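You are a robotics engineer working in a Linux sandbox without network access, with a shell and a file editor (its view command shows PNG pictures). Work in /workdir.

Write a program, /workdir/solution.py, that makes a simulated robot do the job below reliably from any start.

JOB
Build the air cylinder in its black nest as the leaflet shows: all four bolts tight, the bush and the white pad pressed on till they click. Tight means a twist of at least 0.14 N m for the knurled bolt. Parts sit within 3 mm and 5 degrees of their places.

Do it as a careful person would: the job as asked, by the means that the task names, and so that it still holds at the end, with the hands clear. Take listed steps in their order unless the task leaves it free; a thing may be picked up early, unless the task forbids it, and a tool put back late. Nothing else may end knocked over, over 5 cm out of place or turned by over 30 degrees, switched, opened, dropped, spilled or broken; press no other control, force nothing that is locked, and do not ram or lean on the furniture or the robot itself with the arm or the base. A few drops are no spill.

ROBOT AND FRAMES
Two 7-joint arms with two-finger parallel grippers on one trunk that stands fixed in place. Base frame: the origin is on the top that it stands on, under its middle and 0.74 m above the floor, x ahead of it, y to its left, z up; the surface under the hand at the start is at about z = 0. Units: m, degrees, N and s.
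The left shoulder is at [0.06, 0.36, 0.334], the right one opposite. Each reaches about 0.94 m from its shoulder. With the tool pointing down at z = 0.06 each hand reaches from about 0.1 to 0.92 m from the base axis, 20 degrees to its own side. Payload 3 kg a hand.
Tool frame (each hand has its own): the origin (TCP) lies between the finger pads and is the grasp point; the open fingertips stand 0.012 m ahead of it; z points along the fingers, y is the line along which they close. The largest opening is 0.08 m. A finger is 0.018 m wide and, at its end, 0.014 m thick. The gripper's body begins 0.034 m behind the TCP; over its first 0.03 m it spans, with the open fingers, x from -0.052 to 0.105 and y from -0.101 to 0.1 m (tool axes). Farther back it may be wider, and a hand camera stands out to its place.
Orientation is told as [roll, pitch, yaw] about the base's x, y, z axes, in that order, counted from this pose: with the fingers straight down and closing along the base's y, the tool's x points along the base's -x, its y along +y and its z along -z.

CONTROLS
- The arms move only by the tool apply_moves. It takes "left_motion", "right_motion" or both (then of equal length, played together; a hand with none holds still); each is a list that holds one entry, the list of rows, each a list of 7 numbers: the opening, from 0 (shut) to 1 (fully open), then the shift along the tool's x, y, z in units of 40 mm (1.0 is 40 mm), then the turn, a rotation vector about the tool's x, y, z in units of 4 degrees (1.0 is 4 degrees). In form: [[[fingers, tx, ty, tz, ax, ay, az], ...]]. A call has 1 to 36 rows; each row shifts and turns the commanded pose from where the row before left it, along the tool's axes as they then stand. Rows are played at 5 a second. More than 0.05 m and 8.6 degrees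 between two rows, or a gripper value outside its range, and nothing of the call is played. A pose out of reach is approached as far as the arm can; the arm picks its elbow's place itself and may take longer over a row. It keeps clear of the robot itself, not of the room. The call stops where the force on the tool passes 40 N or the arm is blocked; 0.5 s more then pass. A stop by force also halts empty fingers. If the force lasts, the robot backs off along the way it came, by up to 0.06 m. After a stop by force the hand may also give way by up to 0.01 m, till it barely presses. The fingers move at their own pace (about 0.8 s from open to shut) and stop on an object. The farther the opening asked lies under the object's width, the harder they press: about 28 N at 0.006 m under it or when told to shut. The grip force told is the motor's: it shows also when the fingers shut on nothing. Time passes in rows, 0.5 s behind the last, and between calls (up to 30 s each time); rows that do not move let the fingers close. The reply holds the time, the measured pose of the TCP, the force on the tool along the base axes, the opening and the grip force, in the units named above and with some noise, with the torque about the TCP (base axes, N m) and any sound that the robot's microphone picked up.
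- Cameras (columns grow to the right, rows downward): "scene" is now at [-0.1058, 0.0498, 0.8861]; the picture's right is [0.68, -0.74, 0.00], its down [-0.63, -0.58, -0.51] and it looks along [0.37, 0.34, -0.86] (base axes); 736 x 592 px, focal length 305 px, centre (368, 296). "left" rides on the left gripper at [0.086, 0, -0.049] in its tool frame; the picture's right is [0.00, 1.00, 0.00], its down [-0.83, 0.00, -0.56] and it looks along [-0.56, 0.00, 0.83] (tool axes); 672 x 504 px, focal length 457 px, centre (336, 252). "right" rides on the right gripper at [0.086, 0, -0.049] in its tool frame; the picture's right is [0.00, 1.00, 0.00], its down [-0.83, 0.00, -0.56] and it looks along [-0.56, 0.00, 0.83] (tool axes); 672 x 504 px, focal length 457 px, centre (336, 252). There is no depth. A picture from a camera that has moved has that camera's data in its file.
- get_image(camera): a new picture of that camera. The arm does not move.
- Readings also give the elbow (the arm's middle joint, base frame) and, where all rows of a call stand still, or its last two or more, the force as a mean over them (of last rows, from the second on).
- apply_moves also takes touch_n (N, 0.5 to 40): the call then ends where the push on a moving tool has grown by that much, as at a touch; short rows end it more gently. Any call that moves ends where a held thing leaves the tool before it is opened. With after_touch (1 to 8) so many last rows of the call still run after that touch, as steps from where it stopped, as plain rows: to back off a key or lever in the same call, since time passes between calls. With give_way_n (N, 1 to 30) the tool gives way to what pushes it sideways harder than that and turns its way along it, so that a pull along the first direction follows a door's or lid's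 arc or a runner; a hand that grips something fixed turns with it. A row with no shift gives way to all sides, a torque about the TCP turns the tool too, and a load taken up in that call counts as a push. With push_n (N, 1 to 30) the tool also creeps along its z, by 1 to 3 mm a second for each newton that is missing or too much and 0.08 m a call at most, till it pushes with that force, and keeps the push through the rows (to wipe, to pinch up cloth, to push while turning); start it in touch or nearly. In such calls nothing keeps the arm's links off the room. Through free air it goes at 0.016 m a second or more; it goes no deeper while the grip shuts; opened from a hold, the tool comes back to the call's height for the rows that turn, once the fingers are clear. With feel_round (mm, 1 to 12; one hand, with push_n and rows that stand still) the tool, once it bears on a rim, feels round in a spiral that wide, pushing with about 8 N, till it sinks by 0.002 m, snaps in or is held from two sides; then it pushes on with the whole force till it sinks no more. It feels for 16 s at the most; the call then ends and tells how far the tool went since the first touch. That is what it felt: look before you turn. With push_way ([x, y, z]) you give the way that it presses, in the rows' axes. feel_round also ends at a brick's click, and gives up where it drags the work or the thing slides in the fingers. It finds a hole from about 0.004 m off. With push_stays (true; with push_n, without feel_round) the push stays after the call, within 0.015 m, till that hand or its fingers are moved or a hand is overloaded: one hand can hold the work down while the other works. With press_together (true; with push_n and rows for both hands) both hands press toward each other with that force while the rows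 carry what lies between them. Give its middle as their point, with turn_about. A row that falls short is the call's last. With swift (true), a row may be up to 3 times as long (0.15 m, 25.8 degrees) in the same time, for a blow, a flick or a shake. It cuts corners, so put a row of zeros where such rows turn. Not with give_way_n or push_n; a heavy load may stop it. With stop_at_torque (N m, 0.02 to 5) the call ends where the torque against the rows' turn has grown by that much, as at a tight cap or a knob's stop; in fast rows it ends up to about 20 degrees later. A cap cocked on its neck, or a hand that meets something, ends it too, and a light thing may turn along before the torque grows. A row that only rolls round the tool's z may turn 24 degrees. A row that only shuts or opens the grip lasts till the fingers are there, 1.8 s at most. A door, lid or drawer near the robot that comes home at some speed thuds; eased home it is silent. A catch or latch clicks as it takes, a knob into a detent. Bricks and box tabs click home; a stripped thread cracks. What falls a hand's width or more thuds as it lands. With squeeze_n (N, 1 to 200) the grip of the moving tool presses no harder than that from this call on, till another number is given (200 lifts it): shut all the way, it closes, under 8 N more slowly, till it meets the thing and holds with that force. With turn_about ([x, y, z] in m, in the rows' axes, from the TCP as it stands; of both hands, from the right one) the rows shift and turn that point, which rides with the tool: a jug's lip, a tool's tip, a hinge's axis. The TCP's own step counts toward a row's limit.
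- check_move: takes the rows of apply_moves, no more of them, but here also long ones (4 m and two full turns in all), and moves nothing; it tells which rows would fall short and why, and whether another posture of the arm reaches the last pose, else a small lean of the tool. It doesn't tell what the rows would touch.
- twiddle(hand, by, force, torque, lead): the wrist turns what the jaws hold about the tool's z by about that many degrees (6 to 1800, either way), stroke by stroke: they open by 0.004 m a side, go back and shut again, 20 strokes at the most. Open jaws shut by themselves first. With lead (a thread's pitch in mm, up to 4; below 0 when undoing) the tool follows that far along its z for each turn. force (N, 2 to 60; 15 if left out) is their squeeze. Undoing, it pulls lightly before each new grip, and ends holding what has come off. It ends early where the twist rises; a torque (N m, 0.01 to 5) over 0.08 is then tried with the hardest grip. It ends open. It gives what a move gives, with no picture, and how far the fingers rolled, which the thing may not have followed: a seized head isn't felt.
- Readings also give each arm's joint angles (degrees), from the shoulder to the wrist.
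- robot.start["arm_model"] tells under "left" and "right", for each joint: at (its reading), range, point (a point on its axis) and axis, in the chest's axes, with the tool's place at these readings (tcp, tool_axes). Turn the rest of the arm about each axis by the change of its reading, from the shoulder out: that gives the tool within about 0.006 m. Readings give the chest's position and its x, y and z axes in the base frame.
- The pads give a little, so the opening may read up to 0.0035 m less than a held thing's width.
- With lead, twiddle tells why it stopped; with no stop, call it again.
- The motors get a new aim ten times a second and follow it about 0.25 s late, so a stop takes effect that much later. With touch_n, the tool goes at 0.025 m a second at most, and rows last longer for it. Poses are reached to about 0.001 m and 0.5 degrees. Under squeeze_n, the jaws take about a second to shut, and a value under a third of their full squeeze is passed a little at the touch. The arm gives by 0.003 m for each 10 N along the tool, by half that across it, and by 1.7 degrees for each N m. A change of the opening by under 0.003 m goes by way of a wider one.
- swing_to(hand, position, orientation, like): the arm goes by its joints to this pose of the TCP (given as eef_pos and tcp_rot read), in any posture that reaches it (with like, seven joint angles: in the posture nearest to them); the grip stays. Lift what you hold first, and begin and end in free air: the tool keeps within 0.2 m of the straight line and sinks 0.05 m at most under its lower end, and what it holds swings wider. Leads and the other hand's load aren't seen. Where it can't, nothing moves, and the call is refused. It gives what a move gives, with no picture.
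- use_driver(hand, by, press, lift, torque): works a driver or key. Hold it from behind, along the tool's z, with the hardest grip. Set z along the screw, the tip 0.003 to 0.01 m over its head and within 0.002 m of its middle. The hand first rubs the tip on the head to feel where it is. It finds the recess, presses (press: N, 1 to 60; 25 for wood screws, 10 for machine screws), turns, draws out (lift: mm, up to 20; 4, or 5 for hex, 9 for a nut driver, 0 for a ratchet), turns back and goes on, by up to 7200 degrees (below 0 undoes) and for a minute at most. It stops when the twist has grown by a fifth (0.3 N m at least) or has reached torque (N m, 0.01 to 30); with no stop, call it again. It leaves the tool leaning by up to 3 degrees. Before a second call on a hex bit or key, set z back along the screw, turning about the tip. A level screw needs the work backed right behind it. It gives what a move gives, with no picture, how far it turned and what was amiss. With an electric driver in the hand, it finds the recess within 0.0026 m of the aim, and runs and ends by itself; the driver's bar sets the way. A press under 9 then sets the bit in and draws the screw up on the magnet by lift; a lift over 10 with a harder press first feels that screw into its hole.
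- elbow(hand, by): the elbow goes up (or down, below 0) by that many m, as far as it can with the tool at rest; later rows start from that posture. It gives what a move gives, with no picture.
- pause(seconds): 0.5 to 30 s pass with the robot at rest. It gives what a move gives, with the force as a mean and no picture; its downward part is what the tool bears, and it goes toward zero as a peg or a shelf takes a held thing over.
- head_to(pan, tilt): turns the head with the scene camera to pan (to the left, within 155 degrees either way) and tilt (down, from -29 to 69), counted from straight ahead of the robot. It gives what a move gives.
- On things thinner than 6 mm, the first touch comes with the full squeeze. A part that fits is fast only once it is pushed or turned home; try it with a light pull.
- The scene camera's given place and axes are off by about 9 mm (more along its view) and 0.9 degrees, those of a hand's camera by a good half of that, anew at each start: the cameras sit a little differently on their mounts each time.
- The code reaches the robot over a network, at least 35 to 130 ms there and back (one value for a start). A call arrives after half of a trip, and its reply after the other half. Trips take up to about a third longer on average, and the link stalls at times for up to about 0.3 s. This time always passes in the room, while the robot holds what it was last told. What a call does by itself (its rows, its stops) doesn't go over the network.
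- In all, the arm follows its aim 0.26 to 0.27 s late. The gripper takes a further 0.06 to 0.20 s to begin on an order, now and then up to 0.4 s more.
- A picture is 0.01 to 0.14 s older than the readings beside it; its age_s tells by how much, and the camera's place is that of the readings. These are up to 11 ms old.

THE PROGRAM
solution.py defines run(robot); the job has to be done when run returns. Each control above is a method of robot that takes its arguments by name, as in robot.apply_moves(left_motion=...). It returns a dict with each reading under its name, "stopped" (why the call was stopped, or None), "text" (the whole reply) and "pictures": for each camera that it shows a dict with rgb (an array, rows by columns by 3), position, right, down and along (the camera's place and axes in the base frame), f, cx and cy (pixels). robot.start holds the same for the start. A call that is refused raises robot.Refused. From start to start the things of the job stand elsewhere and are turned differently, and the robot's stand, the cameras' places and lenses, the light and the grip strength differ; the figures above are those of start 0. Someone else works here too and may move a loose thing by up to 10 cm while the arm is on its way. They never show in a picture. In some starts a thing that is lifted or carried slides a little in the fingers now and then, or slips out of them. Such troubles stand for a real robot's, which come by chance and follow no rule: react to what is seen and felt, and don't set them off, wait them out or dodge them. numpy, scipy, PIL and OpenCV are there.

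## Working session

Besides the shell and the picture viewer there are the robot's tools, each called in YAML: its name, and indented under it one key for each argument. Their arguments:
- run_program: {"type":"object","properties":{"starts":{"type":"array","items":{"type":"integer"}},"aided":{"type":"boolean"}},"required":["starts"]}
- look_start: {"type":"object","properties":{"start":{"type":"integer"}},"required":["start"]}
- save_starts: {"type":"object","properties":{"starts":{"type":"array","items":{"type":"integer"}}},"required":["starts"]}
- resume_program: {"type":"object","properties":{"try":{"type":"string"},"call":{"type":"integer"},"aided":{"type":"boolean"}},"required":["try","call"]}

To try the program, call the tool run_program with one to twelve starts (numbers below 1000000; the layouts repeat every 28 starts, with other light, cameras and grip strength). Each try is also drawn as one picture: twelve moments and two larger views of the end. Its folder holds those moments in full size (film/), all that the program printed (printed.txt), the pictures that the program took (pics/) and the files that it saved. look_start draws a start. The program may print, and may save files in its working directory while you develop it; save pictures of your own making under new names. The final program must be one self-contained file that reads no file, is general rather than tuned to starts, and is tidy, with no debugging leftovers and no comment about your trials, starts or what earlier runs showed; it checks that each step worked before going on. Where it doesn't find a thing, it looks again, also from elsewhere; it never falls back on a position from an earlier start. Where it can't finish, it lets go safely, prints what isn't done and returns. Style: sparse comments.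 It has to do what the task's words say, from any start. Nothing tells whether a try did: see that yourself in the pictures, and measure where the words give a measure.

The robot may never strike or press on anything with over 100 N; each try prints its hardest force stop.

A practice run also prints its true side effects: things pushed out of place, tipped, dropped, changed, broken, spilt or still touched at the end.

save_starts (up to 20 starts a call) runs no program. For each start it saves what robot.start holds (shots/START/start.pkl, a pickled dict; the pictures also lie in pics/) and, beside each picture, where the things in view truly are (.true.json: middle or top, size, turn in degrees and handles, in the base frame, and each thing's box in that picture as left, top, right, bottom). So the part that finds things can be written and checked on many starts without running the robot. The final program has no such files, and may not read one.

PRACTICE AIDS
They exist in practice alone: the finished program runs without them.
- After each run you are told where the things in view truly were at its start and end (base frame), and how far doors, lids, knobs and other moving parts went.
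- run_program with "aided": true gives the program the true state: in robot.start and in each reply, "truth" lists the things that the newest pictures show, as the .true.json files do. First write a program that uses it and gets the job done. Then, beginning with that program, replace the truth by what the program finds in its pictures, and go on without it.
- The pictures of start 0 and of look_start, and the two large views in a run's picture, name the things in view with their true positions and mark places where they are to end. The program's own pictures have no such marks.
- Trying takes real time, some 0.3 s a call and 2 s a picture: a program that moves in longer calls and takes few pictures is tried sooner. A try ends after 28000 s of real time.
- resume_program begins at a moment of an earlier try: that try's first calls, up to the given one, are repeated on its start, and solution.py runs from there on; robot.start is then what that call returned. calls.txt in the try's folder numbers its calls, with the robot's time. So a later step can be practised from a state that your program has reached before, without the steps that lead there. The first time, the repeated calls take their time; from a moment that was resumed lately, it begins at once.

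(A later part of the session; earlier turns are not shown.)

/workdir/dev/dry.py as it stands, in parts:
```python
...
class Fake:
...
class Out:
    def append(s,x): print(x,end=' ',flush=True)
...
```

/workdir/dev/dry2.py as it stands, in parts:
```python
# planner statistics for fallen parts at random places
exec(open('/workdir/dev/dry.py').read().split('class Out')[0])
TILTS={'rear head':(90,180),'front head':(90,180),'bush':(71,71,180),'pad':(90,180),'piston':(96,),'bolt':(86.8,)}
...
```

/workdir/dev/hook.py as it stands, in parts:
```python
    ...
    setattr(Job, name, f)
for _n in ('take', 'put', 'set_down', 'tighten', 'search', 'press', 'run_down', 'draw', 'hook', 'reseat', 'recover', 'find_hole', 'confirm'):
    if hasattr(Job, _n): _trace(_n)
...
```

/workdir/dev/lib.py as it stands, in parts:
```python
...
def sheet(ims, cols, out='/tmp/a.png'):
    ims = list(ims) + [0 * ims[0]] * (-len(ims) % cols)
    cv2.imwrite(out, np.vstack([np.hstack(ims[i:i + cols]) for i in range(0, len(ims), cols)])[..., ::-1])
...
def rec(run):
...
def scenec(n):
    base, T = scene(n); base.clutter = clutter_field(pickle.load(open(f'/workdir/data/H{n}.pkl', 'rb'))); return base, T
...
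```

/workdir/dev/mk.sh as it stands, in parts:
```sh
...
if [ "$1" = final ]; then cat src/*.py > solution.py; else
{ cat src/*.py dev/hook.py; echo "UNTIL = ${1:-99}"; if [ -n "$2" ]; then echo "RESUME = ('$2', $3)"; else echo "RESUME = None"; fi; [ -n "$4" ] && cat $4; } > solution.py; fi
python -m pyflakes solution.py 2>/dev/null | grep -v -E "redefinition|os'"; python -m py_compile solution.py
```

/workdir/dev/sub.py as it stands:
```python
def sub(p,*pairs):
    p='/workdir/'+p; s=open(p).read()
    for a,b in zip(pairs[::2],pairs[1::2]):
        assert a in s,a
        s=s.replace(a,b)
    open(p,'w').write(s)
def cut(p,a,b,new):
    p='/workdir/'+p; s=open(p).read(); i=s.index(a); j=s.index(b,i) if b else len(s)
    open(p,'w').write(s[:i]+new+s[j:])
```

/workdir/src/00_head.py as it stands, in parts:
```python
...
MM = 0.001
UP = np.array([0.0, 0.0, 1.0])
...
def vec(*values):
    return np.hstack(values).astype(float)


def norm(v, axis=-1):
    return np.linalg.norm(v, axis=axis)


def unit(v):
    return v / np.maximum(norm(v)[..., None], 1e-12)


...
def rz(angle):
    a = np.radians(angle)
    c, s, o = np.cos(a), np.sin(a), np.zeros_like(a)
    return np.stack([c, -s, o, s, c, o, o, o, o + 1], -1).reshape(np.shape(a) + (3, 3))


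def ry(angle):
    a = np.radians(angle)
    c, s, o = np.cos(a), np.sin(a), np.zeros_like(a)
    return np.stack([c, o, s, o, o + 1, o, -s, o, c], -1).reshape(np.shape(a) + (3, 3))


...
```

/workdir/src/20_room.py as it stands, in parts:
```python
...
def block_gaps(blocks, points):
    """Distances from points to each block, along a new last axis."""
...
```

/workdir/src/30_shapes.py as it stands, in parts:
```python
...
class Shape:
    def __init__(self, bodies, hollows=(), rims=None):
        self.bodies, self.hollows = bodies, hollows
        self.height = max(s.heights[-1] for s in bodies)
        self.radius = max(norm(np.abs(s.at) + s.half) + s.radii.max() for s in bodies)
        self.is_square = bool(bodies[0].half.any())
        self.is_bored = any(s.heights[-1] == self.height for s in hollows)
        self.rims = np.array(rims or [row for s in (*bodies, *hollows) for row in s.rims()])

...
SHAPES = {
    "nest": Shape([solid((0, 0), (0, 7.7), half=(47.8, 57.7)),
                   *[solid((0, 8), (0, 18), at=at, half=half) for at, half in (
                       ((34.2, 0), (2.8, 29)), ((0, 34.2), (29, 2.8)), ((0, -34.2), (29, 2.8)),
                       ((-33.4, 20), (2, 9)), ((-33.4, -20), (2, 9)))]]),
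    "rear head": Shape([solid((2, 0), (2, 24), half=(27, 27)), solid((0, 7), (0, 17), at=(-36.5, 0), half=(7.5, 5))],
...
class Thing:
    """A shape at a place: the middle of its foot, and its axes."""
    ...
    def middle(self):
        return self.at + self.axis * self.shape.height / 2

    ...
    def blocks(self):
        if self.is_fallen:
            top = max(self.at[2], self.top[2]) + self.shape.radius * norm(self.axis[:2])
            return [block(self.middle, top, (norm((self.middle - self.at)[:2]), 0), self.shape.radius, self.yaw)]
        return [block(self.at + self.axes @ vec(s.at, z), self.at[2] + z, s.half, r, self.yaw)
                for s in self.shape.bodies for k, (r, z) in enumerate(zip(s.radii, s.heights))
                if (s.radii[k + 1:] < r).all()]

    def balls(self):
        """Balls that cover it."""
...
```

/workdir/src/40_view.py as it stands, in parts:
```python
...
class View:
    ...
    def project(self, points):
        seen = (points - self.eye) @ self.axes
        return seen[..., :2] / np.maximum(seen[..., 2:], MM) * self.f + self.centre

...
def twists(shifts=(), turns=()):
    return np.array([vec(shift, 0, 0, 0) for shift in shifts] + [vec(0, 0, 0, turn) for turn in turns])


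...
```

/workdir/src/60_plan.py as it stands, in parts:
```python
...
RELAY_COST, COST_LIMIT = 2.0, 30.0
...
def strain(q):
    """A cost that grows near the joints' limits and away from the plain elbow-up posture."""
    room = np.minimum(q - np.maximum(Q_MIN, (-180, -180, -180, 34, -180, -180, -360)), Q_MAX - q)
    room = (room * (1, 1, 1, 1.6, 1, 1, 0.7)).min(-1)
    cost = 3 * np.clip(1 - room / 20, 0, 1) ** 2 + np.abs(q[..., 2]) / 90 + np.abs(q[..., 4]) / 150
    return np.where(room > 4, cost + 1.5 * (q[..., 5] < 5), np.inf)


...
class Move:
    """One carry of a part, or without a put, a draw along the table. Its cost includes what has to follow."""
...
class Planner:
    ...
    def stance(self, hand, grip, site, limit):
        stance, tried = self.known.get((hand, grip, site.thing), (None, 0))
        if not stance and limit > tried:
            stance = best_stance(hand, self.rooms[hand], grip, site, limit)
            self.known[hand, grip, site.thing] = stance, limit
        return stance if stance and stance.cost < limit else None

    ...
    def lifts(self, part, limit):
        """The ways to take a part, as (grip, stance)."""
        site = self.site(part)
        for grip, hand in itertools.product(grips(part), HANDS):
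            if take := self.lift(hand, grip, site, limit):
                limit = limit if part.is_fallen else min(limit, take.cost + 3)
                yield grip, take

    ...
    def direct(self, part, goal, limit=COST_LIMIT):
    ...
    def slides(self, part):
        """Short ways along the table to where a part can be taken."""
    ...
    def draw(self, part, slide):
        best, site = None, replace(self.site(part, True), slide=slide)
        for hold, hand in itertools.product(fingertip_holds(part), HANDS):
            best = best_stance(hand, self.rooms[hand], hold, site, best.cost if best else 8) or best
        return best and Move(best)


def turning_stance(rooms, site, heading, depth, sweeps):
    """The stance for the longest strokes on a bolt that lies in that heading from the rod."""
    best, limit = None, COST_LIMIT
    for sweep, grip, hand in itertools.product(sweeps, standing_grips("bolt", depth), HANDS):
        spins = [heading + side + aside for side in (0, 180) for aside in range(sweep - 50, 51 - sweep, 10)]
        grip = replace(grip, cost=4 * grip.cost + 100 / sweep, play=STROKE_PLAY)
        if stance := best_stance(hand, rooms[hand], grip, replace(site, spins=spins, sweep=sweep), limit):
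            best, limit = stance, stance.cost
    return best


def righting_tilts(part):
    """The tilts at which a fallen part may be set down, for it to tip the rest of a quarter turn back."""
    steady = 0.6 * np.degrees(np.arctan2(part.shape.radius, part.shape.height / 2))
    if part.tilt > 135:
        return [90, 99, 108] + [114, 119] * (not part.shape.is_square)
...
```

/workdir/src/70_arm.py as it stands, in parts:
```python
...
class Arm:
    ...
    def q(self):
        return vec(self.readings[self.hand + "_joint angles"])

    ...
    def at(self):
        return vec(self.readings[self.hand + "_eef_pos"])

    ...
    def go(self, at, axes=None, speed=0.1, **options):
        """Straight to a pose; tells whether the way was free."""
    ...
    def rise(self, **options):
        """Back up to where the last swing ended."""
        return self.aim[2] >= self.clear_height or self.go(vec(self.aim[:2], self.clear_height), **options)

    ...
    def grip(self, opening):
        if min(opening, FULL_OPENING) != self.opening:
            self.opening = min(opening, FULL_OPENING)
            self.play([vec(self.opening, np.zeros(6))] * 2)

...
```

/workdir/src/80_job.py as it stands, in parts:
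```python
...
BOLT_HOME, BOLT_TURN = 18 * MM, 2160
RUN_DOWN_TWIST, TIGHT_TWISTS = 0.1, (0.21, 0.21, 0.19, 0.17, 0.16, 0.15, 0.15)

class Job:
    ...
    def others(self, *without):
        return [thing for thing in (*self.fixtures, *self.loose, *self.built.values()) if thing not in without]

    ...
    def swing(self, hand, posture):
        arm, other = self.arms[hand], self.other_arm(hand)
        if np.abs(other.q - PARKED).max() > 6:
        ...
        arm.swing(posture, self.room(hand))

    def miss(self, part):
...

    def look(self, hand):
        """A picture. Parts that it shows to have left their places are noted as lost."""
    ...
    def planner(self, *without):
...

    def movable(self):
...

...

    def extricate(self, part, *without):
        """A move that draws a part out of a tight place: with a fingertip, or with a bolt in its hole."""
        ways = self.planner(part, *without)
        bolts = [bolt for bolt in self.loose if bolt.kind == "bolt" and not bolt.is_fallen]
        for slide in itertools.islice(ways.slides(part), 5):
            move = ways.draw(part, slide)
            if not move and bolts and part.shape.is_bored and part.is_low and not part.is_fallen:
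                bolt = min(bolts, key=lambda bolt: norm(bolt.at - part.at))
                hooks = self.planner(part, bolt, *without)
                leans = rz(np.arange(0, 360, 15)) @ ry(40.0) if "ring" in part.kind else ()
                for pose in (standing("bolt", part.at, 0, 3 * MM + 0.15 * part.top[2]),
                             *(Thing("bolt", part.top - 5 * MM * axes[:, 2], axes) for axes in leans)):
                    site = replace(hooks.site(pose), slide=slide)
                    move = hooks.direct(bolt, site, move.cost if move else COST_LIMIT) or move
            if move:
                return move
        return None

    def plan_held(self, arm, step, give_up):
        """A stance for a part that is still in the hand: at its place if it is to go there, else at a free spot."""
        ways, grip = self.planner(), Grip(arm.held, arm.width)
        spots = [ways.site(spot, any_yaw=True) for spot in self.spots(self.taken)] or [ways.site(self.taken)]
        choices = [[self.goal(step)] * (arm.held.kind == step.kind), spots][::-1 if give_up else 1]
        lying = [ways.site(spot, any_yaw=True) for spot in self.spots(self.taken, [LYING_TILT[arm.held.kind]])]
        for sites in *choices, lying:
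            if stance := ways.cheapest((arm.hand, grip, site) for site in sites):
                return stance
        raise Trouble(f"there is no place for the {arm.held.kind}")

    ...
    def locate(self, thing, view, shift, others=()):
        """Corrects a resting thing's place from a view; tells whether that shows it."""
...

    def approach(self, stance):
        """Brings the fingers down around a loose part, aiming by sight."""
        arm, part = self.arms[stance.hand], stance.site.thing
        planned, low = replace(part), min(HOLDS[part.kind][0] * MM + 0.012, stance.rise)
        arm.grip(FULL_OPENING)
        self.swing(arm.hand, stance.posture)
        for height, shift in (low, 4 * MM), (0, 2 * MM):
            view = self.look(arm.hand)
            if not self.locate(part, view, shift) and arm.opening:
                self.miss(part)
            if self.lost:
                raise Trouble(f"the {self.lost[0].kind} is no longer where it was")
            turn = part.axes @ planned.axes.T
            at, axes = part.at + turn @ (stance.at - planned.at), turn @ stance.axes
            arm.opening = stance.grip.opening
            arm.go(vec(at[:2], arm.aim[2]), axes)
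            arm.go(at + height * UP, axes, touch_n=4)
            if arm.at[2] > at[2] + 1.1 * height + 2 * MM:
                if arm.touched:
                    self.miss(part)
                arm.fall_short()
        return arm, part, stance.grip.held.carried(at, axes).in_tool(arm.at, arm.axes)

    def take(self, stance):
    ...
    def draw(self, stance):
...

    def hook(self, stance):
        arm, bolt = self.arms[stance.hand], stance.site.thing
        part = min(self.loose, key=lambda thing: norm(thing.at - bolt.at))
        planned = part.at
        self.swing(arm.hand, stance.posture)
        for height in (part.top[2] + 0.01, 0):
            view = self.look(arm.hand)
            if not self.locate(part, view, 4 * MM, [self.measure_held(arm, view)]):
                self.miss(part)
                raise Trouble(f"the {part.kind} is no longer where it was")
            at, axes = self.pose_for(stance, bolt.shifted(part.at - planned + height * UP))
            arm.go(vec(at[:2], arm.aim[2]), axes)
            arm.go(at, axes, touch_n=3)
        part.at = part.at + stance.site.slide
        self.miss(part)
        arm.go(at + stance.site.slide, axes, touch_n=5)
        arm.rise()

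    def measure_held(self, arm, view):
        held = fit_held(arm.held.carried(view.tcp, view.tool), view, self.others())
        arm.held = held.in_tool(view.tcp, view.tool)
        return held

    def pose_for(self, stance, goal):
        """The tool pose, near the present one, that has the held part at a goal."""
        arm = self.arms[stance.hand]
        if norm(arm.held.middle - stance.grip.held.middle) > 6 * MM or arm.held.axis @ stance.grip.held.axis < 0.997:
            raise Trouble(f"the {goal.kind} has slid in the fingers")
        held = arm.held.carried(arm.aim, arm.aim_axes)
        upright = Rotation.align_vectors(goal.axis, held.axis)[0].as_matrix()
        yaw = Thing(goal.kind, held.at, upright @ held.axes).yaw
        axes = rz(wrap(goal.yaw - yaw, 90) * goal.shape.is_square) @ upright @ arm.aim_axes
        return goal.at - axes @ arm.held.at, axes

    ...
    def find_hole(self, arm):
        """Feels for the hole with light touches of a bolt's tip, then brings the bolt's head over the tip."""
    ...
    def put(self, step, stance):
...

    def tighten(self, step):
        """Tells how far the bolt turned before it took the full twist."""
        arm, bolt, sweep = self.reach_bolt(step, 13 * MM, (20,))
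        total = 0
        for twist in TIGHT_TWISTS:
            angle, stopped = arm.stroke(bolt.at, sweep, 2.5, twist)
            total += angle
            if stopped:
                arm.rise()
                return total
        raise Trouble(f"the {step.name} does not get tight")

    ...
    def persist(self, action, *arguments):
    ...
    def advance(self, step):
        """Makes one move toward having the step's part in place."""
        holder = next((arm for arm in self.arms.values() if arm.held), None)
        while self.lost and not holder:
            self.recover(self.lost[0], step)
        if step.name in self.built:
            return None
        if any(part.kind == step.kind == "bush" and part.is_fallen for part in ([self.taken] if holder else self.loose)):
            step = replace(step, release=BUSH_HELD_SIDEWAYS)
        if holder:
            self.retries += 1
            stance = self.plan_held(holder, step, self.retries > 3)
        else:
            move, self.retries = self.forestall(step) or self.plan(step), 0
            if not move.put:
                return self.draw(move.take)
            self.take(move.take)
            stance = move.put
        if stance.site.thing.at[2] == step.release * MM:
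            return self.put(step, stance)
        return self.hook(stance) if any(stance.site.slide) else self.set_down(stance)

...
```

```bash
cd /workdir && sed -n '/^class Edges/,$p' src/40_view.py; cat dev/dry.py; cat dev/lib.py | head -60
```

```text
class Edges:
    """The visible edge points of a thing in a view, with the picture's contrast across each of them."""

    def __init__(self, thing, view, others=(), reach=0.0):
        eye = view.eye
        points, directions = thing.edges(eye)
        mask = view.open_pixels(fingers=thing.kind == "pads")
        keep = view.sample(mask, view.project(points), cv2.INTER_NEAREST) > 0
        for other in {thing, *others}:
            keep[keep] = ~other.hides(points[keep], eye)
        self.thing, self.view, self.points = thing, view, points[keep]
        self.pixels = view.project(self.points)
        along = unit(view.project(self.points + 0.1 * MM * directions[keep]) - self.pixels)
        self.across = along[:, ::-1] * (1, -1)
        self.count = int(reach * view.f / norm(thing.middle - eye) / PROBE) + 8
        self.contrast = np.zeros((len(self.points), 2 * self.count + 1))
        if len(self.points):
            steps = np.arange(-self.count, self.count + 1)[:, None] * PROBE
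            line = self.pixels[:, None] + steps * self.across[:, None]
            image = view.coils if thing.kind == "spring" else view.tones
            colour = np.mean([view.sample(image, line + k * along[:, None]) for k in (-1.2, 0, 1.2)], 0)
            slope = norm(ndimage.gaussian_filter1d(colour, 0.6 / PROBE, axis=1, order=1)) / PROBE
            shown = ndimage.minimum_filter1d(view.sample(mask, line, cv2.INTER_NEAREST), 5, axis=1)
            self.contrast = shown * slope / (slope + 1.0)

    def slopes(self, twists):
        """How far each point goes across its edge, in pixels, under each twist of the thing."""
        arms = self.points - self.thing.middle
        shifts = twists[:, None, :3] + np.cross(np.radians(twists[:, None, 3:]), arms)
        return ((self.view.project(self.points + 0.01 * shifts) - self.pixels) * self.across).sum(-1).T / 0.01

    def support(self, offsets):
        """Summed contrast for each column of offsets."""
        index = np.clip(np.round(offsets / PROBE).astype(int) + self.count, 0, 2 * self.count)
        return np.take_along_axis(self.contrast, index, 1).sum(0)

    def nearest(self, offsets, width):
        """The offset of the edge that the picture shows near each given one, and its weight."""
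        left, here, right = self.contrast[:, :-2], self.contrast[:, 1:-1], self.contrast[:, 2:]
        bend = np.minimum(left - 2 * here + right, -1e-9)
        places = (np.arange(1 - self.count, self.count) + (left - right) / bend / 2) * PROBE
        weight = (here > left) * (here >= right) * here ** 2 / (1 + ((places - offsets[:, None]) / width) ** 2) ** 2
        best = np.arange(len(weight)), weight.argmax(1)
        return places[best], weight[best]


def twists(shifts=(), turns=()):
    return np.array([vec(shift, 0, 0, 0) for shift in shifts] + [vec(0, 0, 0, turn) for turn in turns])


def level(shift, turn=0.0):
    """The ways in which a standing thing may be off."""
    return twists(shift * np.eye(3)[:2], [turn * UP] * bool(turn))


def fit(thing, views, doubts, others=(), searched=3):
    """The thing where its edges match the pictures best, and their mean contrast there.

    Doubts are twists that span how far it may be off; the first few are searched through."""
    spans = norm(doubts[:, :3]) + np.radians(norm(doubts[:, 3:])) * thing.size
    seen = [Edges(thing, view, others, norm(spans)) for view in views]
    seen = [edges for edges in seen if len(edges.points) > 8]
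    if not seen:
        return thing, 0.0
    slopes = [edges.slopes(doubts) for edges in seen]
    pixels = np.percentile(np.abs(np.vstack(slopes)), 90, axis=0)[:searched]
    counts = np.ceil(pixels / max(0.7, (np.prod(2 * pixels + 1) / 15000) ** (1 / len(pixels)))).astype(int)
    axes = [np.linspace(-1, 1, 2 * n + 1) for n in counts] + [[0.0]] * (len(doubts) - len(counts))
    trials = np.reshape(np.meshgrid(*axes), (len(doubts), -1))
    x = trials[:, np.argmax(sum(edges.support(J @ trials) for edges, J in zip(seen, slopes)))]
    for _ in range(2):
        guess = thing.moved(x @ doubts)
        seen = [Edges(guess, edges.view, others, 0) for edges in seen]
        slopes = [edges.slopes(doubts) for edges in seen]
        J, step = np.vstack(slopes), np.zeros(len(x))
        for width in (2.0, 1.5, 1.2, 1.0, 1.0):
            found, weight = np.hstack([edges.nearest(part @ step, width) for edges, part in zip(seen, slopes)])
            step = np.linalg.solve(J.T * weight @ J + np.eye(len(x)), J.T * weight @ found - x)
        x = x + step
    return thing.moved(x @ doubts), float(np.sqrt(weight).sum() / max(len(weight), 1))


def fit_held(held, view, others):
    """A held part as a view shows it. It counts as having slid only if that matches clearly better."""
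    x, y, z = view.tool.T
    slack, lean = {"bolt": (1.3, 2.6), "piston": (0.4, 1.2)}.get(held.kind, (0.4, 0.4))
    fits = []
    for shift, turn, handicap in (slack * MM, lean, 0), (4 * MM, 5, 0.08), (9 * MM, 16, 0.14):
        doubts = twists([shift * x, shift * z, 0.4 * MM * y], [turn * y, lean * x, 0.4 * z])[[0, 3, 1, 4, 2, 5]]
        doubts[:, :3] += np.cross(np.radians(doubts[:, 3:]), held.middle - view.tcp)
        seen, contrast = fit(held, [view], doubts, others, searched=4)
        fits.append((contrast - handicap * (2 if held.kind == "spring" else 1), seen))
    return max(fits, key=lambda pair: pair[0])[1]


# ---------------------------------------------------------------- calibrating the hand cameras

PAD_DOUBT = MM * np.array([[5], [6], [1.5]])


def pads_in(view):
    """The open fingers' tips and the light stripes beside their pads."""
    return Thing("pads", view.tcp, view.tool)


def matched_pixels(a, b):
    if min(len(a.features[0]), len(b.features[0])) < 2:
        return np.zeros((2, 0, 2))
    pairs = [(m.queryIdx, m.trainIdx) for m, second in cv2.BFMatcher().knnMatch(a.features[1], b.features[1], k=2)
             if m.distance < 0.75 * second.distance]
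    i, j = np.reshape(pairs, (-1, 2)).astype(int).T
    return np.array([a.features[0][i], b.features[0][j]])


def ray_misses(a, b, pixels):
    base, first, second = unit(b.eye - a.eye), a.rays(pixels[0]), b.rays(pixels[1])
    across = np.cross(base, first), np.cross(base, second)
    return (across[0] * second).sum(1) / np.hypot(norm(across[0]), norm(across[1])) * a.f


def adjust(lenses, pairs, scales, marks=()):
    """One round of robust least squares on the lenses."""
    found = [edges.nearest(np.zeros(len(edges.points)), 2.0)[0] for edges in marks]

    def errors(x):
        for lens, values in zip(lenses, x.reshape(-1, 6)):
            lens[:] = values * LENS_DOUBT
        return np.hstack([ray_misses(*pair) for pair in pairs] + [
            ((edges.view.project(edges.points) - edges.pixels) * edges.across).sum(1) - offsets
            for edges, offsets in zip(marks, found)])

    x = (np.array(lenses) / LENS_DOUBT).ravel()
    error, step = errors(x), np.zeros(len(x))
    J = np.transpose([errors(x + change / 100) - error for change in np.eye(len(x))]) * 100
    for scale in np.repeat(scales, 6):
        weight = 8 * scale ** 2 / (scale ** 2 + (error + J @ step) ** 2) ** 2
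        step = -np.linalg.solve(J.T * weight @ J + np.eye(len(x)), J.T * weight @ error + x)
    errors(x + step)


def calibrate(views, lenses):
    """Sets the lenses so that rays to shared features meet and the pads show where they are."""
    pairs = [(a, b, matched_pixels(a, b)) for a, b in itertools.combinations(views, 2) if norm(a.eye - b.eye) > 0.02]
    adjust(lenses, pairs, (12, 6, 3, 1.5))
    adjust(lenses, pairs, (2, 1))
    for lens in lenses:
        lens[:3] += np.median([
            (view.tcp - fit(pads_in(view), [view], twists(PAD_DOUBT * view.given_axes.T))[0].at) @ view.given_axes
            for view in views if view.lens is lens], 0)
    for _ in range(2):
        adjust(lenses, pairs, (2, 1), [Edges(pads_in(view), view) for view in views])


# kinematic dry run of the planner and path finder
exec(open('/workdir/dev/lib.py').read())
class Fake:
    class Refused(Exception): pass
    def __init__(s): s.start={}; s.n=0; [s.start.update(s.rep(h,PARKED)) for h in HANDS]
    def rep(s,h,q):
        p,R=tool_pose(h,vec(q)); return {h+'_joint angles':vec(q),h+'_eef_pos':p,h+'_tcp_rot':Rotation.from_matrix(R@DOWN).as_euler('xyz',degrees=True),h+'_width':.06,'stopped':None}
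    def swing_to(s,hand,like,**k): s.n+=1; s.__dict__.setdefault('Q',[]).append(vec(like)); return s.rep(hand,like)
class Out:
    def append(s,x): print(x,end=' ',flush=True)
for n in map(int,sys.argv[1:]):
    base,T=scenec(n); base.left_wall+=.005; f=Fake(); job=Job(f); job.base=base; job.built={'nest':T[0]}; job.fixtures=[T[-1]]; job.loose=T[1:-1]; out=Out(); print(n,end=' '); t0=time.time(); tp=0
    for step in STEPS:
        for _ in range(5):
            try: t1=time.time(); m=job.forestall(step) or job.plan(step); tp+=time.time()-t1
            except Trouble: out.append('NONE-'+step.kind); job.loose.remove([t for t in job.loose if t.kind==step.kind][0]); break
            if not m.put: out.append(f'DRAW-{step.kind}{m.take.site.slide*1000}{m.take.hand[0]}{m.take.cost:.0f}'); m.take.site.thing.at+=m.take.site.slide; continue
            if any(m.put.site.slide): out.append(f'HOOK-{step.kind}{m.put.site.slide*1000}{m.take.hand[0]}{m.take.cost:.0f}/{m.put.cost:.0f}'); min(job.loose,key=lambda t:norm(t.at-m.put.site.thing.at)).at+=m.put.site.slide; continue
            arm=job.arms[m.take.hand]; final=m.put.site.thing.at[2]==step.release*MM; p=round(np.degrees(np.arcsin(m.take.grip.held.axis[0])))
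            s=f"{arm.hand[0]}{p or ''}{'A'*(m.take.grip is not m.put.grip)}{'X'*int(m.put.grip.cost>1.15+abs(p)/40-.2*(p==0))}:{m.take.cost:.0f}/{m.put.cost:.0f}"
            try: job.swing(arm.hand,m.take.posture)
            except Trouble: s+='NOPATH1'; arm.readings.update(f.rep(arm.hand,m.take.posture))
            job.loose.remove(m.take.site.thing); arm.held=m.put.grip.held; f.Q=[arm.q]
            try: job.swing(arm.hand,m.put.posture)
            except Trouble: s+='NOPATH2'; arm.readings.update(f.rep(arm.hand,m.put.posture))
            s+='(%d,%.0f)'%(len(f.Q)-1,max([0]+[arm.held.carried(*tool_pose(arm.hand,(a+b)/2)).tilt for a,b in zip(f.Q,f.Q[1:])]))
            arm.held=None; out.append(s if final else f'[{m.take.site.thing.kind[:4]} {s}]')
            if final: break
            job.loose.append(m.put.grip.held.carried(m.put.at,m.put.axes))
        job.built[step.name]=job.place_of(step,step.seat)
    print('swings',f.n,'cpu',round(tp),round(time.time()-t0-tp),flush=True)
import glob, pickle, time, sys
for _f in sorted(glob.glob('/workdir/src/*.py')): exec(compile(open(_f).read(), _f, 'exec'))
np.set_printoptions(suppress=True, precision=2, linewidth=170)
NAMES = {'cylinder barrel': 'barrel', 'return spring': 'spring', 'guide bush': 'bush', 'knurled bolt': 'bolt', 'clamp pad': 'pad'}
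def rot_of(r, h): return Rotation.from_euler('xyz', r[h + '_tcp_rot'], degrees=True).as_matrix() @ DOWN
_a = np.radians(34.09)
MOUNT0 = np.array([[0, 1, 0], [-np.cos(_a), 0, -np.sin(_a)], [-np.sin(_a), 0, np.cos(_a)]]).T
def truth_things(tl):
    out = []
    for t in tl:
        k = NAMES.get(t['name'], t['name'])
        if k not in SHAPES: continue
        c = np.array(t['centre']); yaw = t['yaw']
        if k == 'rear head': yaw = yaw + 90; c = c + rz(yaw) @ vec(.0075, 0, 0)
        th = standing(k, c, yaw, t['foot_top_z'][0])
        if not any(o.kind == k and norm(o.at - th.at) < .01 for o in out): out.append(th)
    return out
def load(n):
    st, S = pickle.load(open(f'/workdir/data/s{n}.pkl', 'rb'))
    lenses = {h: np.zeros(6) for h in HANDS}; views = []; tl = list(st['truth'])
    for h, p, t, r in S:
        o = HANDS[h == 'left']
        balls = np.vstack([MAST, np.c_[arm_balls(h, np.array(r[h + '_joint angles'])), ARM_R][:len(BALL_R)], np.c_[arm_balls(o, PARKED), ARM_R]])
        v = View(p, lenses[h], r[h + '_width'], balls); v.hand = h; views.append(v); tl += t
    for h in HANDS:
        b = np.mean([v.tcp - r[h + '_eef_pos'] for v, (g, p, t, r) in zip(views, S) if g == h], 0)
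        for v in views:
            if v.hand == h: v.tcp -= b; v.given_at -= b
    return st, views, lenses, truth_things(tl), tl
def crop(view, things, others=(), size=400, pad=1.3, draw=True, centre=None, half=None, gam=.6):
    c = view.project(things[0].middle if centre is None else centre); h = (half or things[0].size * pad) * view.f / ((things[0].middle - view.eye) @ view.axes[:, 2])
    g = np.linspace(-h, h, size); uv = np.stack(np.meshgrid(c[0] - g, c[1] - g), -1)
    im = view.sample(view.rgb, uv, cv2.INTER_CUBIC); im = np.uint8(255 * (im / 255) ** gam)
    if draw:
        for t in things:
            for p in (c + h - Edges(t, view, [o for o in [*others, *things] if o is not t], 0).pixels) / (2 * h) * (size - 1):
                cv2.circle(im, tuple(np.int32(p * 16)), 12, (255, 0, 255), -1, cv2.LINE_AA, 4)
    return im
def sheet(ims, cols, out='/tmp/a.png'):
    ims = list(ims) + [0 * ims[0]] * (-len(ims) % cols)
    cv2.imwrite(out, np.vstack([np.hstack(ims[i:i + cols]) for i in range(0, len(ims), cols)])[..., ::-1])
def label(im, s):
    im = np.ascontiguousarray(im); cv2.putText(im, str(s), (3, 12), 0, .42, (255, 255, 0), 1); return im
def loadc(n):
    st, views, lenses, things, tl = load(n)
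    for h, l in pickle.load(open(f'/workdir/data/cal{n}.pkl', 'rb')).items(): lenses[h][:] = l
    return st, views, lenses, things, tl
def scene(n):
    o = pickle.load(open(f'/workdir/data/det{n}.pkl', 'rb')); T = [standing(k, at, yaw, at[2]) for k, at, yaw in o['known']]
    nest = [t for t in T if t.kind == 'nest'][0]; leaf = min([t for t in T if t.kind == 'leaflet'], key=lambda t: abs(t.at[1] - nest.at[1]))
    T = [t for t in T if t.kind != 'leaflet']; B = np.array([t.at for t in T if t.kind == 'bolt']); d = np.linalg.svd(B - B.mean(0))[2][0]
    T.append(standing('bolt block', B.mean(0), np.degrees(np.arctan2(d[1], d[0]))))
    return Room(o['w'] - .003, leaf.at[0] + LEAFLET_DEPTH, (leaf,)), T
assert np.allclose(MOUNT0, CAMERA_AXES)
def rec(run):
    V, F, L = {}, [], None
    f = open(f'/workdir/runs/{run}/rec.pkl', 'rb')
    while True:
        try: a = pickle.load(f)
        except Exception: break
```

```bash
cd /workdir && cat > dev/hk.py <<'EOF'
exec(open('/workdir/dev/dry.py').read().split("for n in map")[0])
for n in map(int,sys.argv[1:]):
    base,T=scenec(n); base.left_wall+=.005; f=Fake(); job=Job(f); job.base=base; job.built={'nest':T[0]}; job.fixtures=[T[-1]]; job.loose=T[1:-1]
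    for part in job.movable():
        if any(job.planner(*job.movable()).lifts(part, COST_LIMIT)): continue
        print(n, part.kind, part.at*1000, 'dist', round(norm(part.at[:2]-(.066,.354))*1000))
        ways=job.planner(part); bolts=[b for b in job.loose if b.kind=='bolt']; bolt=min(bolts,key=lambda b:norm(b.at-part.at)); hooks=job.planner(part,bolt)
        for slide in itertools.islice(ways.slides(part),2):
            out=[]
            for lean in (0,6,12,18,24,30):
                move=None
                for axes in rz(np.arange(0,360 if lean else 1,15))@ry(float(lean)):
                    site=replace(hooks.site(Thing('bolt',part.at+2*MM*UP,axes)),slide=slide)
                    move=hooks.direct(bolt,site,move.cost if move else COST_LIMIT) or move
                out.append(f'{lean}:'+(f'{move.take.hand[0]}{move.cost:.1f}' if move else '-'))
            print('   ',slide*1000,*out,flush=True)
EOF
export OMP_NUM_THREADS=1; (python dev/hk.py 8 10 11 12 > /tmp/h1.txt 2>&1 &); python dev/hk.py 13 14 16 > /tmp/h2.txt 2>&1; sleep 20; cat /tmp/h1.txt /tmp/h2.txt
```

```text
Still running in the background as job /tmp/bash_jobs.1000/a6a46094607e (pid 9942).
```

```bash
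cat /tmp/h1.txt /tmp/h2.txt
```

```text
8 cushion ring [141.02 498.43   0.  ] dist 163
    [ 93.97 -34.2    0.  ] 0:- 6:- 12:- 18:- 24:- 30:-
    [ 76.6  -64.28   0.  ] 0:- 6:- 12:- 18:- 24:- 30:-
10 cushion ring [124.93 470.73   0.  ] dist 131
    [60. -0.  0.] 0:l8.0 6:l5.1 12:l4.5 18:l4.0 24:l3.4 30:l2.5
13 magnet ring [141.11 436.89   0.  ] dist 112
    [50.  86.6  0. ] 0:- 6:- 12:- 18:- 24:- 30:-
    [93.97 34.2   0.  ] 0:- 6:l6.7 12:l5.7 18:l5.1 24:l4.6 30:r5.2
14 magnet ring [173.9 336.    0. ] dist 109
    [56.38 20.52  0.  ] 0:r5.0 6:r3.7 12:r2.8 18:r2.3 24:r1.5 30:r0.9
```

```bash
cd /workdir && pkill -f dev/hk.py; cat dev/show.py; sed -n 60,90p dev/lib.py; cat > /tmp/t.py <<'EOF'
exec(open('/workdir/dev/lib.py').read())
V=rec('026_start180')[0]
ims=[]
for i in (143,172,176,180):
    v=V[i]; im=np.uint8(255*(v.rgb/255)**.7).copy()
    for x in np.arange(.10,.20,.01):
        for y in np.arange(.28,.45,.01):
            p=v.project(vec(x,y,0)); cv2.circle(im,tuple(np.int32(p)),1,(255,0,0) if abs(x-.15)<.001 or abs(y-.36)<.001 else (0,255,0),-1)
    ims.append(im)
sheet(ims,2)
EOF
python /tmp/t.py
```

```text
# show.py run id[:kind] ... : overlays of the fits (result) ; env G=1 shows the guess instead
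exec(open('/workdir/dev/lib.py').read()); import os
V,F,L=rec(sys.argv[1]); ims=[]; S=int(os.environ.get('S',400))
for a in sys.argv[2:]:
    i,_,k=a.partition(':'); i=int(i)
    if k=='full': ims.append(label(cv2.resize(np.pad(np.uint8(255*(V[i].rgb/255)**.7)[::-1,::-1],((84,84),(0,0),(0,0))),(S,S),interpolation=cv2.INTER_AREA),i)); continue
    f=[f for f in F if i in f['ids'] and f['thing'].kind.startswith(k)][0]
    ims.append(label(crop(V[i],[f['thing'] if os.environ.get('G') else f['res']],f['others'],size=S,pad=float(os.environ.get('P',1.3))),f"{i} {f['caller']} {f['c']:.2f}"))
sheet(ims,int(os.environ.get('C',4)))
        except Exception: break
        if a[0] == 'view': V[a[1]] = a
        elif a[0] == 'fit': F.append(dict(thing=Thing(*a[1]), ids=a[2], doubts=a[3], others=[Thing(*o) for o in a[4]], res=Thing(*a[5]), c=a[6], caller=a[7]))
        elif a[0] == 'lens': L = a[1]
    class Lazy(dict):
        def __missing__(s, i):
            a = V[i]; v = View(dict(a[2], rgb=cv2.imdecode(a[2]['rgb'], 1)), a[3], a[4], a[5]); v.id = i; v.truth = a[6]; s[i] = v; return v
    Z = Lazy(); Z.ids = list(V); Z.raw = V
    return Z, F, L
def topmap(base, T, title='', balls=None, S=800, y1=None):
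    y1 = y1 or base.left_wall + .04
    P = grid((-.08, .6), (y1 - .78, y1), 1 / S)[::-1, ::-1]; im = np.full(P.shape, 235, np.uint8)
    im[P[..., 1] > base.left_wall] = (60, 110, 60)
    im[replace(base, left_wall=9, clutter=None, blocks=(), balls=()).gap(P[..., None, :], 0) < 0] = (200, 200, 255)
    if base.clutter is not None: im[Room(9, 9, clutter=base.clutter, balls=()).gap(P[..., None, :], 0) < 0] = (255, 200, 200)
    im[block_gaps(ARM_FEET, P).min(-1) < 0] = 170
    px = lambda p: (int((y1 - p[1]) * S), int((.6 - p[0]) * S))
    for t in sorted(T, key=lambda t: t.top[2]):
        im[block_gaps(t.blocks(), P).min(-1) < 0] = (int(min(255, t.top[2] * 2000)), 60, 160)
    for t in T:
        if 'bolt' not in t.kind: cv2.putText(im, t.kind[:4], (px(t.at)[0] - 12, px(t.at)[1] - int(t.shape.radius * S * .8) - 3), 0, .4, (0, 0, 0), 1)
    for b in balls if balls is not None else (): cv2.circle(im, px(b), int(b[3] * S), (0, 150, 0), 1)
    cv2.putText(im, str(title), (40, 20), 0, .6, (0, 0, 0), 2); return im
def scenec(n):
    base, T = scene(n); base.clutter = clutter_field(pickle.load(open(f'/workdir/data/H{n}.pkl', 'rb'))); return base, T
def survey_views(run):
    V,F,L=rec(run); n=pickle.load(open(f'/workdir/runs/{run}/state0.pkl','rb'))['calls']
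    lens={'l':np.zeros(6),'r':np.zeros(6)}; vs=[]
    for i in V.ids:
        if i<=n: V[i].hand='l' if V[i].balls[-len(BALL_R),1]>0 else 'r'; V[i].lens=lens[V[i].hand]; vs.append(V[i])
    return vs,lens,L
```

View /tmp/a.png

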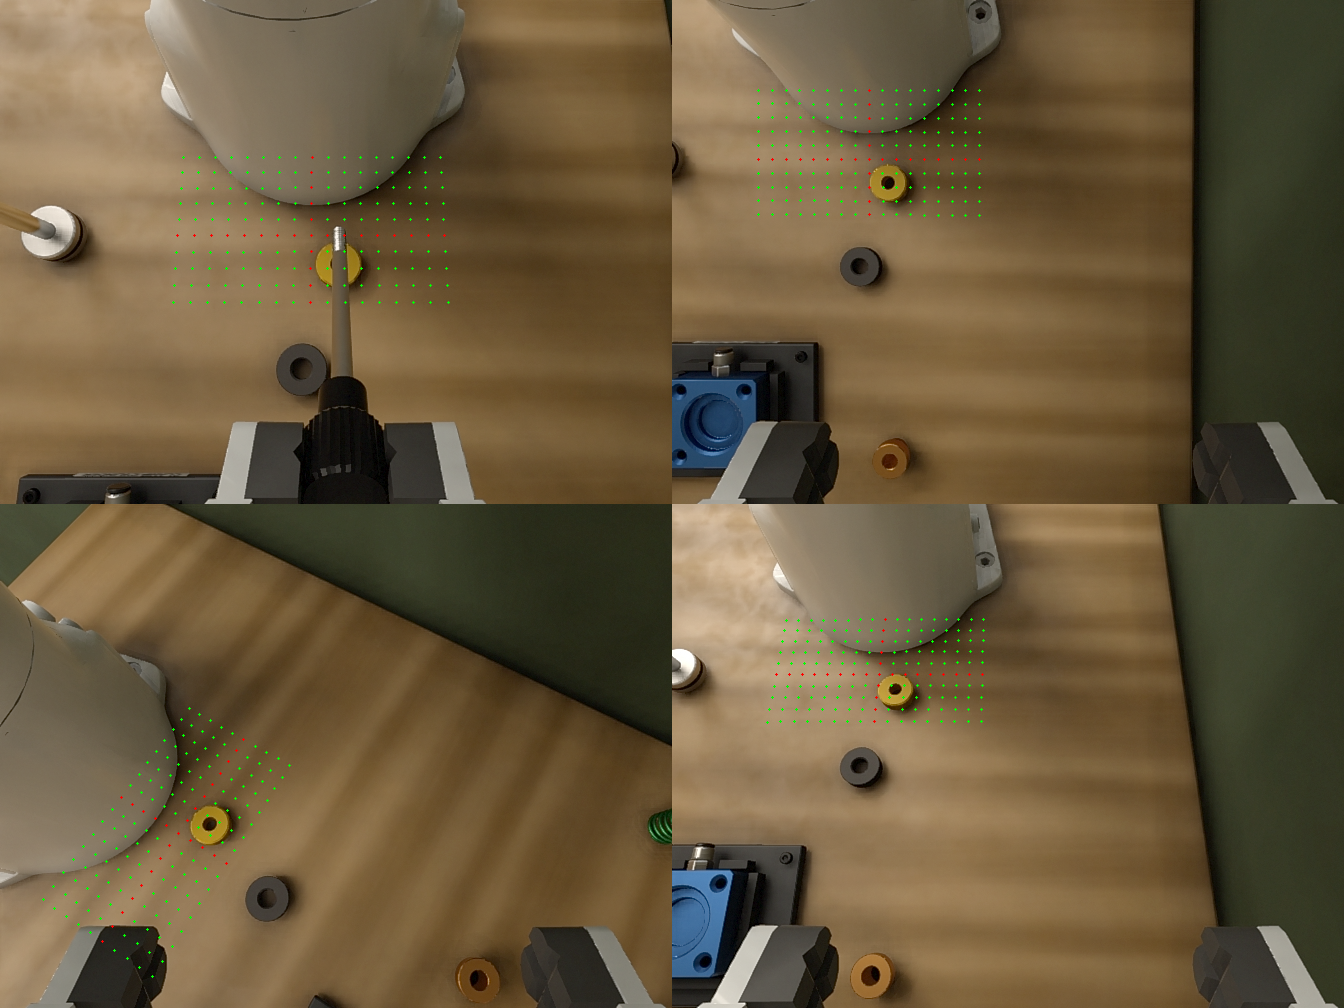

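```bash
cd /workdir && sed -n 125,226p src/30_shapes.py; cat dev/sub.py
```

```text
    def middle(self):
        return self.at + self.axis * self.shape.height / 2

    @property
    def top(self):
        return self.at + self.axis * self.shape.height

    @property
    def yaw(self):
        return np.degrees(np.arctan2(-self.axes[0, 1], self.axes[1, 1]))

    @property
    def tilt(self):
        return round(np.degrees(np.arctan2(norm(self.axis[:2]), self.axis[2])), 3)

    @property
    def floor(self):
        return self.at[2] + (self.shape.rims[:, :3] @ self.axes[2]).min()

    @property
    def is_fallen(self):
        return self.tilt > 8

    @property
    def is_low(self):
        return self.shape.height < 0.03

    @property
    def symmetry(self):
        """The least turn about the vertical that leaves it as it is; 0 if any does."""
        if abs(self.axis[2]) < 0.99:
            return 180 if self.kind in REVERSIBLE and abs(self.tilt - 90) < 1 else 360
        return {"front head": 90}.get(self.kind, 360 * self.shape.is_square)

    @property
    def size(self):
        return np.hypot(self.shape.radius, self.shape.height / 2)

    def local(self, points):
        return (points - self.at) @ self.axes

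    def shifted(self, shift):
        return replace(self, at=self.at + shift)

    def moved(self, twist):
        """Shifted, and turned about its middle by a rotation vector."""
        turn = turned(twist[3:])
        return Thing(self.kind, self.middle + twist[:3] + turn @ (self.at - self.middle), turn @ self.axes)

    def blocks(self):
        if self.is_fallen:
            top = max(self.at[2], self.top[2]) + self.shape.radius * norm(self.axis[:2])
            return [block(self.middle, top, (norm((self.middle - self.at)[:2]), 0), self.shape.radius, self.yaw)]
        return [block(self.at + self.axes @ vec(s.at, z), self.at[2] + z, s.half, r, self.yaw)
                for s in self.shape.bodies for k, (r, z) in enumerate(zip(s.radii, s.heights))
                if (s.radii[k + 1:] < r).all()]

    def balls(self):
        """Balls that cover it."""
        body = self.shape.bodies[0]
        if self.shape.is_square:
            points, radii = self.shape.rims[::3, :3], 5 * MM
        else:
            heights = np.linspace(0, self.shape.height, int(self.shape.height / 0.012) + 2)
            rings = np.interp(heights, body.heights, body.radii)[:, None, None] * rz(np.arange(0, 360, 45))[:, 0]
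            points, radii = (rings + heights[:, None, None] * UP).reshape(-1, 3), 2 * MM
        return np.c_[self.at + points @ self.axes.T, np.full(len(points), radii)]

    def carried(self, at, axes):
        """From a tool's frame into the base frame."""
        return Thing(self.kind, at + axes @ self.at, axes @ self.axes)

    def in_tool(self, at, axes):
        return Thing(self.kind, (self.at - at) @ axes, axes.T @ self.axes)

    def edges(self, eye):
        rows = np.vstack([self.shape.rims, *[row for s in self.shape.bodies for row in s.flanks(self.local(eye))]])
        return self.at + rows[:, :3] @ self.axes.T, rows[:, 3:] @ self.axes.T

    def hides(self, points, eye):
        ray, to_middle = unit(eye - points), self.middle - points
        nearest = (to_middle * ray).sum(-1)
        chord = np.sqrt(np.maximum(self.size ** 2 - (to_middle ** 2).sum(-1) + nearest ** 2, 0))
        first, last = np.maximum(nearest - chord, 0), nearest + chord
        hit = last > first
        if not hit.any():
            return hit
        along = first[hit, None] + (last - first)[hit, None] * np.linspace(0.02, 1, 48) ** 1.6
        hit[hit] = self.shape.holds(self.local(points[hit, None] + along[..., None] * ray[hit, None])).any(-1)
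        return hit


def standing(kind, xy, yaw=0.0, z=0.0):
    return Thing(kind, vec(xy[:2], z), rz(yaw))


def resting(kind, xy, yaw, tilt, floor=0.0):
    """Tipped over toward that yaw, with its middle over a place."""
    thing = Thing(kind, np.zeros(3), rz(yaw) @ ry(tilt))
    return replace(thing, at=vec(xy[:2] - thing.middle[:2], floor - thing.floor))


def sub(p,*pairs):
    p='/workdir/'+p; s=open(p).read()
    for a,b in zip(pairs[::2],pairs[1::2]):
        assert a in s,a
        s=s.replace(a,b)
    open(p,'w').write(s)
def cut(p,a,b,new):
    p='/workdir/'+p; s=open(p).read(); i=s.index(a); j=s.index(b,i) if b else len(s)
    open(p,'w').write(s[:i]+new+s[j:])
```

```bash
cd /workdir && cat > /tmp/e.py <<'EOF'
exec(open('/workdir/dev/sub.py').read())
cut('src/80_job.py','    def extricate(','    def plan_held','''    def extricate(self, part, *without):
        """A move that draws a part out of a tight place: with a fingertip, or with a bolt as a rake."""
        ways = self.planner(part, *without)
        bolts = [bolt for bolt in self.loose if bolt.kind == "bolt" and not bolt.is_fallen]
        around = [block for thing in self.others(part, *without) for block in thing.blocks()]
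        for slide in itertools.islice(ways.slides(part), 6):
            move = ways.draw(part, slide)
            if not move and bolts and part.is_low:
                bolt = min(bolts, key=lambda bolt: norm(bolt.at - part.at))
                move = self.planner(part, bolt, *without).rake(part, slide, bolt, around)
            if move:
                return move
        return None

''')
cut('src/80_job.py','    def hook(','    def measure_held','''    def rake(self, stance):
        """Draws a part along with the held bolt, in short strokes that are each aimed by sight."""
        arm, bolt = self.arms[stance.hand], stance.site.thing
        part = min(self.loose, key=lambda thing: norm(thing.middle - bolt.at - 0.02 * unit(stance.site.slide)))
        goal = part.at + stance.site.slide
        self.swing(arm.hand, stance.posture)
        for _ in range(8):
            view = self.look(arm.hand)
            if not self.locate(part, view, 9 * MM, [self.measure_held(arm, view)]) or norm(goal - part.at) < 8 * MM:
                break
            way, length = unit(goal - part.at), min(norm(goal - part.at), 0.022)
            at, axes = self.pose_for(stance, behind(part, way, bolt.axes), 3)
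            arm.go(vec(at[:2], arm.aim[2]), axes)
            arm.go(at, axes, touch_n=3)
            arm.go(arm.aim + (length + 3 * MM) * way, axes, touch_n=5)
            part.at = part.at + length * way
            arm.go(arm.aim + (2 * part.middle[2] + 8 * MM) * UP)
        self.miss(part)
        arm.rise()

''')
sub('src/80_job.py','''    def pose_for(self, stance, goal):
        """The tool pose, near the present one, that has the held part at a goal."""
        arm = self.arms[stance.hand]
        if norm(arm.held.middle - stance.grip.held.middle) > 6 * MM or arm.held.axis @ stance.grip.held.axis < 0.997:
''','''    def pose_for(self, stance, goal, slack=1):
        """The tool pose, near the present one, that has the held part at a goal."""
        arm, planned = self.arms[stance.hand], stance.grip.held
        if max(norm(arm.held.middle - planned.middle) / (6 * MM), norm(arm.held.axis - planned.axis) / 0.08) > slack:
''',
'''        arm.go(vec(at[:2], arm.aim[2]), axes)
        if not arm.go(at + 8 * MM * UP, axes, touch_n=4):
''','''        arm.go(vec(at[:2], arm.aim[2]), axes)
        if spot.kind == "bolt" and not spot.is_fallen:
            arm.go(at + (SHAPES["bolt block"].height - spot.at[2] + 4 * MM) * UP, axes, touch_n=4)
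            self.find_hole(arm)
            at, axes = vec(arm.aim[:2], at[2]), arm.aim_axes
        if not arm.go(at + 8 * MM * UP, axes, touch_n=4):
''',
'return self.hook(stance) if','return self.rake(stance) if',
'''    def tighten(self, step):
        """Tells how far the bolt turned before it took the full twist."""''','''    def tighten(self, step, twists):
        """Tells how far the bolt turned before it took one of the twists."""''',
'for twist in TIGHT_TWISTS:','for twist in twists:',
'''        for _ in range(5):
            if max(self.persist(self.tighten, step) for step in bolts) < 12:
''','''        for twists in TIGHT_TWISTS, *[TIGHT_TWISTS[3:]] * 3:
            if max(self.persist(self.tighten, step, twists) for step in bolts) < 12:
''',
'(0.21, 0.21, 0.19, 0.17, 0.16, 0.15, 0.15)','(0.21, 0.21, 0.19, 0.18, 0.17, 0.16, 0.15, 0.15)')
sub('src/60_plan.py','''        return best and Move(best)

''','''        return best and Move(best)

    def rake(self, part, slide, bolt, around):
        best, heading = None, np.degrees(np.arctan2(slide[1], slide[0]))
        for lean, aside in itertools.product((40.0, 52.0), (0, 20, -20, 40, -40)):
            pose = behind(part, unit(slide), rz(heading + aside) @ ry(lean))
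            if block_gaps(around, np.linspace(0, slide, 9)[:, None] + pose.balls()[:, :3]).min() > 3 * MM:
                best = self.direct(bolt, replace(self.site(pose), slide=slide), best.cost - 0.5 if best else 12) or best
        return best


def behind(part, way, axes):
    """A leaning bolt with its tip just over the table, ready to push a low part that way."""
    tips = vec(part.middle[:2], 4.5 * MM) - np.arange(0, 0.09, MM / 2)[:, None] * way
    gaps = block_gaps(part.blocks(), tips[:, None] + np.arange(0, 0.07, MM)[:, None] * axes[:, 2]).min((1, 2))
    return Thing("bolt", tips[np.argmax(gaps > 5.5 * MM)], axes)

''',
'''    return np.where(room > 4, cost + 1.5 * (q[..., 5] < 5), np.inf)''',
'''    return np.where(room > 4, cost + 1.5 * (q[..., 5] < 5) + np.maximum(q[..., 3] - 160, 0) / 5, np.inf)''')
sub('src/30_shapes.py','''        self.is_bored = any(s.heights[-1] == self.height for s in hollows)
''','')
sub('dev/hook.py',"'draw', 'hook',","'draw', 'rake',")
sub('dev/dry.py',"norm(t.at-m.put.site.thing.at))","norm(t.at-m.put.site.thing.at-.02*unit(m.put.site.slide)))")
EOF
python /tmp/e.py; cat > dev/hk.py <<'EOF'
exec(open('/workdir/dev/dry.py').read().split("for n in map")[0])
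for n in map(int,sys.argv[1:]):
    base,T=scenec(n); base.left_wall+=.005; f=Fake(); job=Job(f); job.base=base; job.built={'nest':T[0]}; job.fixtures=[T[-1]]; job.loose=T[1:-1]
    for part in job.movable():
        if norm(part.at[:2]-(.066,.354))>.2 or any(job.planner(*job.movable()).lifts(part, COST_LIMIT)): continue
        t0=time.time(); m=job.extricate(part); w=''
        if not m: m=job.extricate(part,*job.movable()); w='(needs room)'
        print(n, part.kind, part.at*1000, w, m and (m.put and (m.put.site.slide*1000, m.put.site.thing.tilt, round(m.put.site.thing.yaw), m.put.site.thing.at*1000,m.put.posture.round()) or 'DRAW', m.take.hand, round(m.cost,1)), round(time.time()-t0),flush=True)
EOF
export OMP_NUM_THREADS=1; (timeout 500 python dev/hk.py 8 10 11 > /tmp/h1.txt 2>&1 &); timeout 500 python dev/hk.py 12 13 14 16 > /tmp/h2.txt 2>&1; sleep 20; cat /tmp/h1.txt /tmp/h2.txt
```

```text
8 cushion ring [141.02 498.43   0.  ] (needs room) None 71
12 cushion ring [167.91 376.11   0.  ]  ((array([30.  , 51.96,  0.  ]), np.float64(40.0), 20, array([156.91, 357.06,   4.5 ]), array([  2.,  -6., -16., 158.,   4.,  85.,   4.])), 'left', np.float64(2.0)) 6
13 magnet ring [141.11 436.89   0.  ] (needs room) ((array([56.38, 20.52,  0.  ]), np.float64(52.0), 0, array([115.27, 427.49,   4.5 ]), array([-17.,  -4.,   5., 161., -10.,  80.,  -5.])), 'left', np.float64(1.5)) 11
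14 magnet ring [173.9 336.    0. ]  ((array([56.38, 20.52,  0.  ]), np.float64(52.0), 0, array([148.06, 326.59,   4.5 ]), array([ 24.,  -6., -19., 160.,   3.,  77.,   4.])), 'left', np.float64(0.8)) 6
16 magnet ring [104.06 484.34   0.  ] (needs room) ((array([100.,  -0.,   0.]), np.float64(52.0), 0, array([ 75.56, 484.34,   4.5 ]), array([  1.,   5., -23., 158., -20.,  86.,  -8.])), 'left', np.float64(3.5)) 19
```

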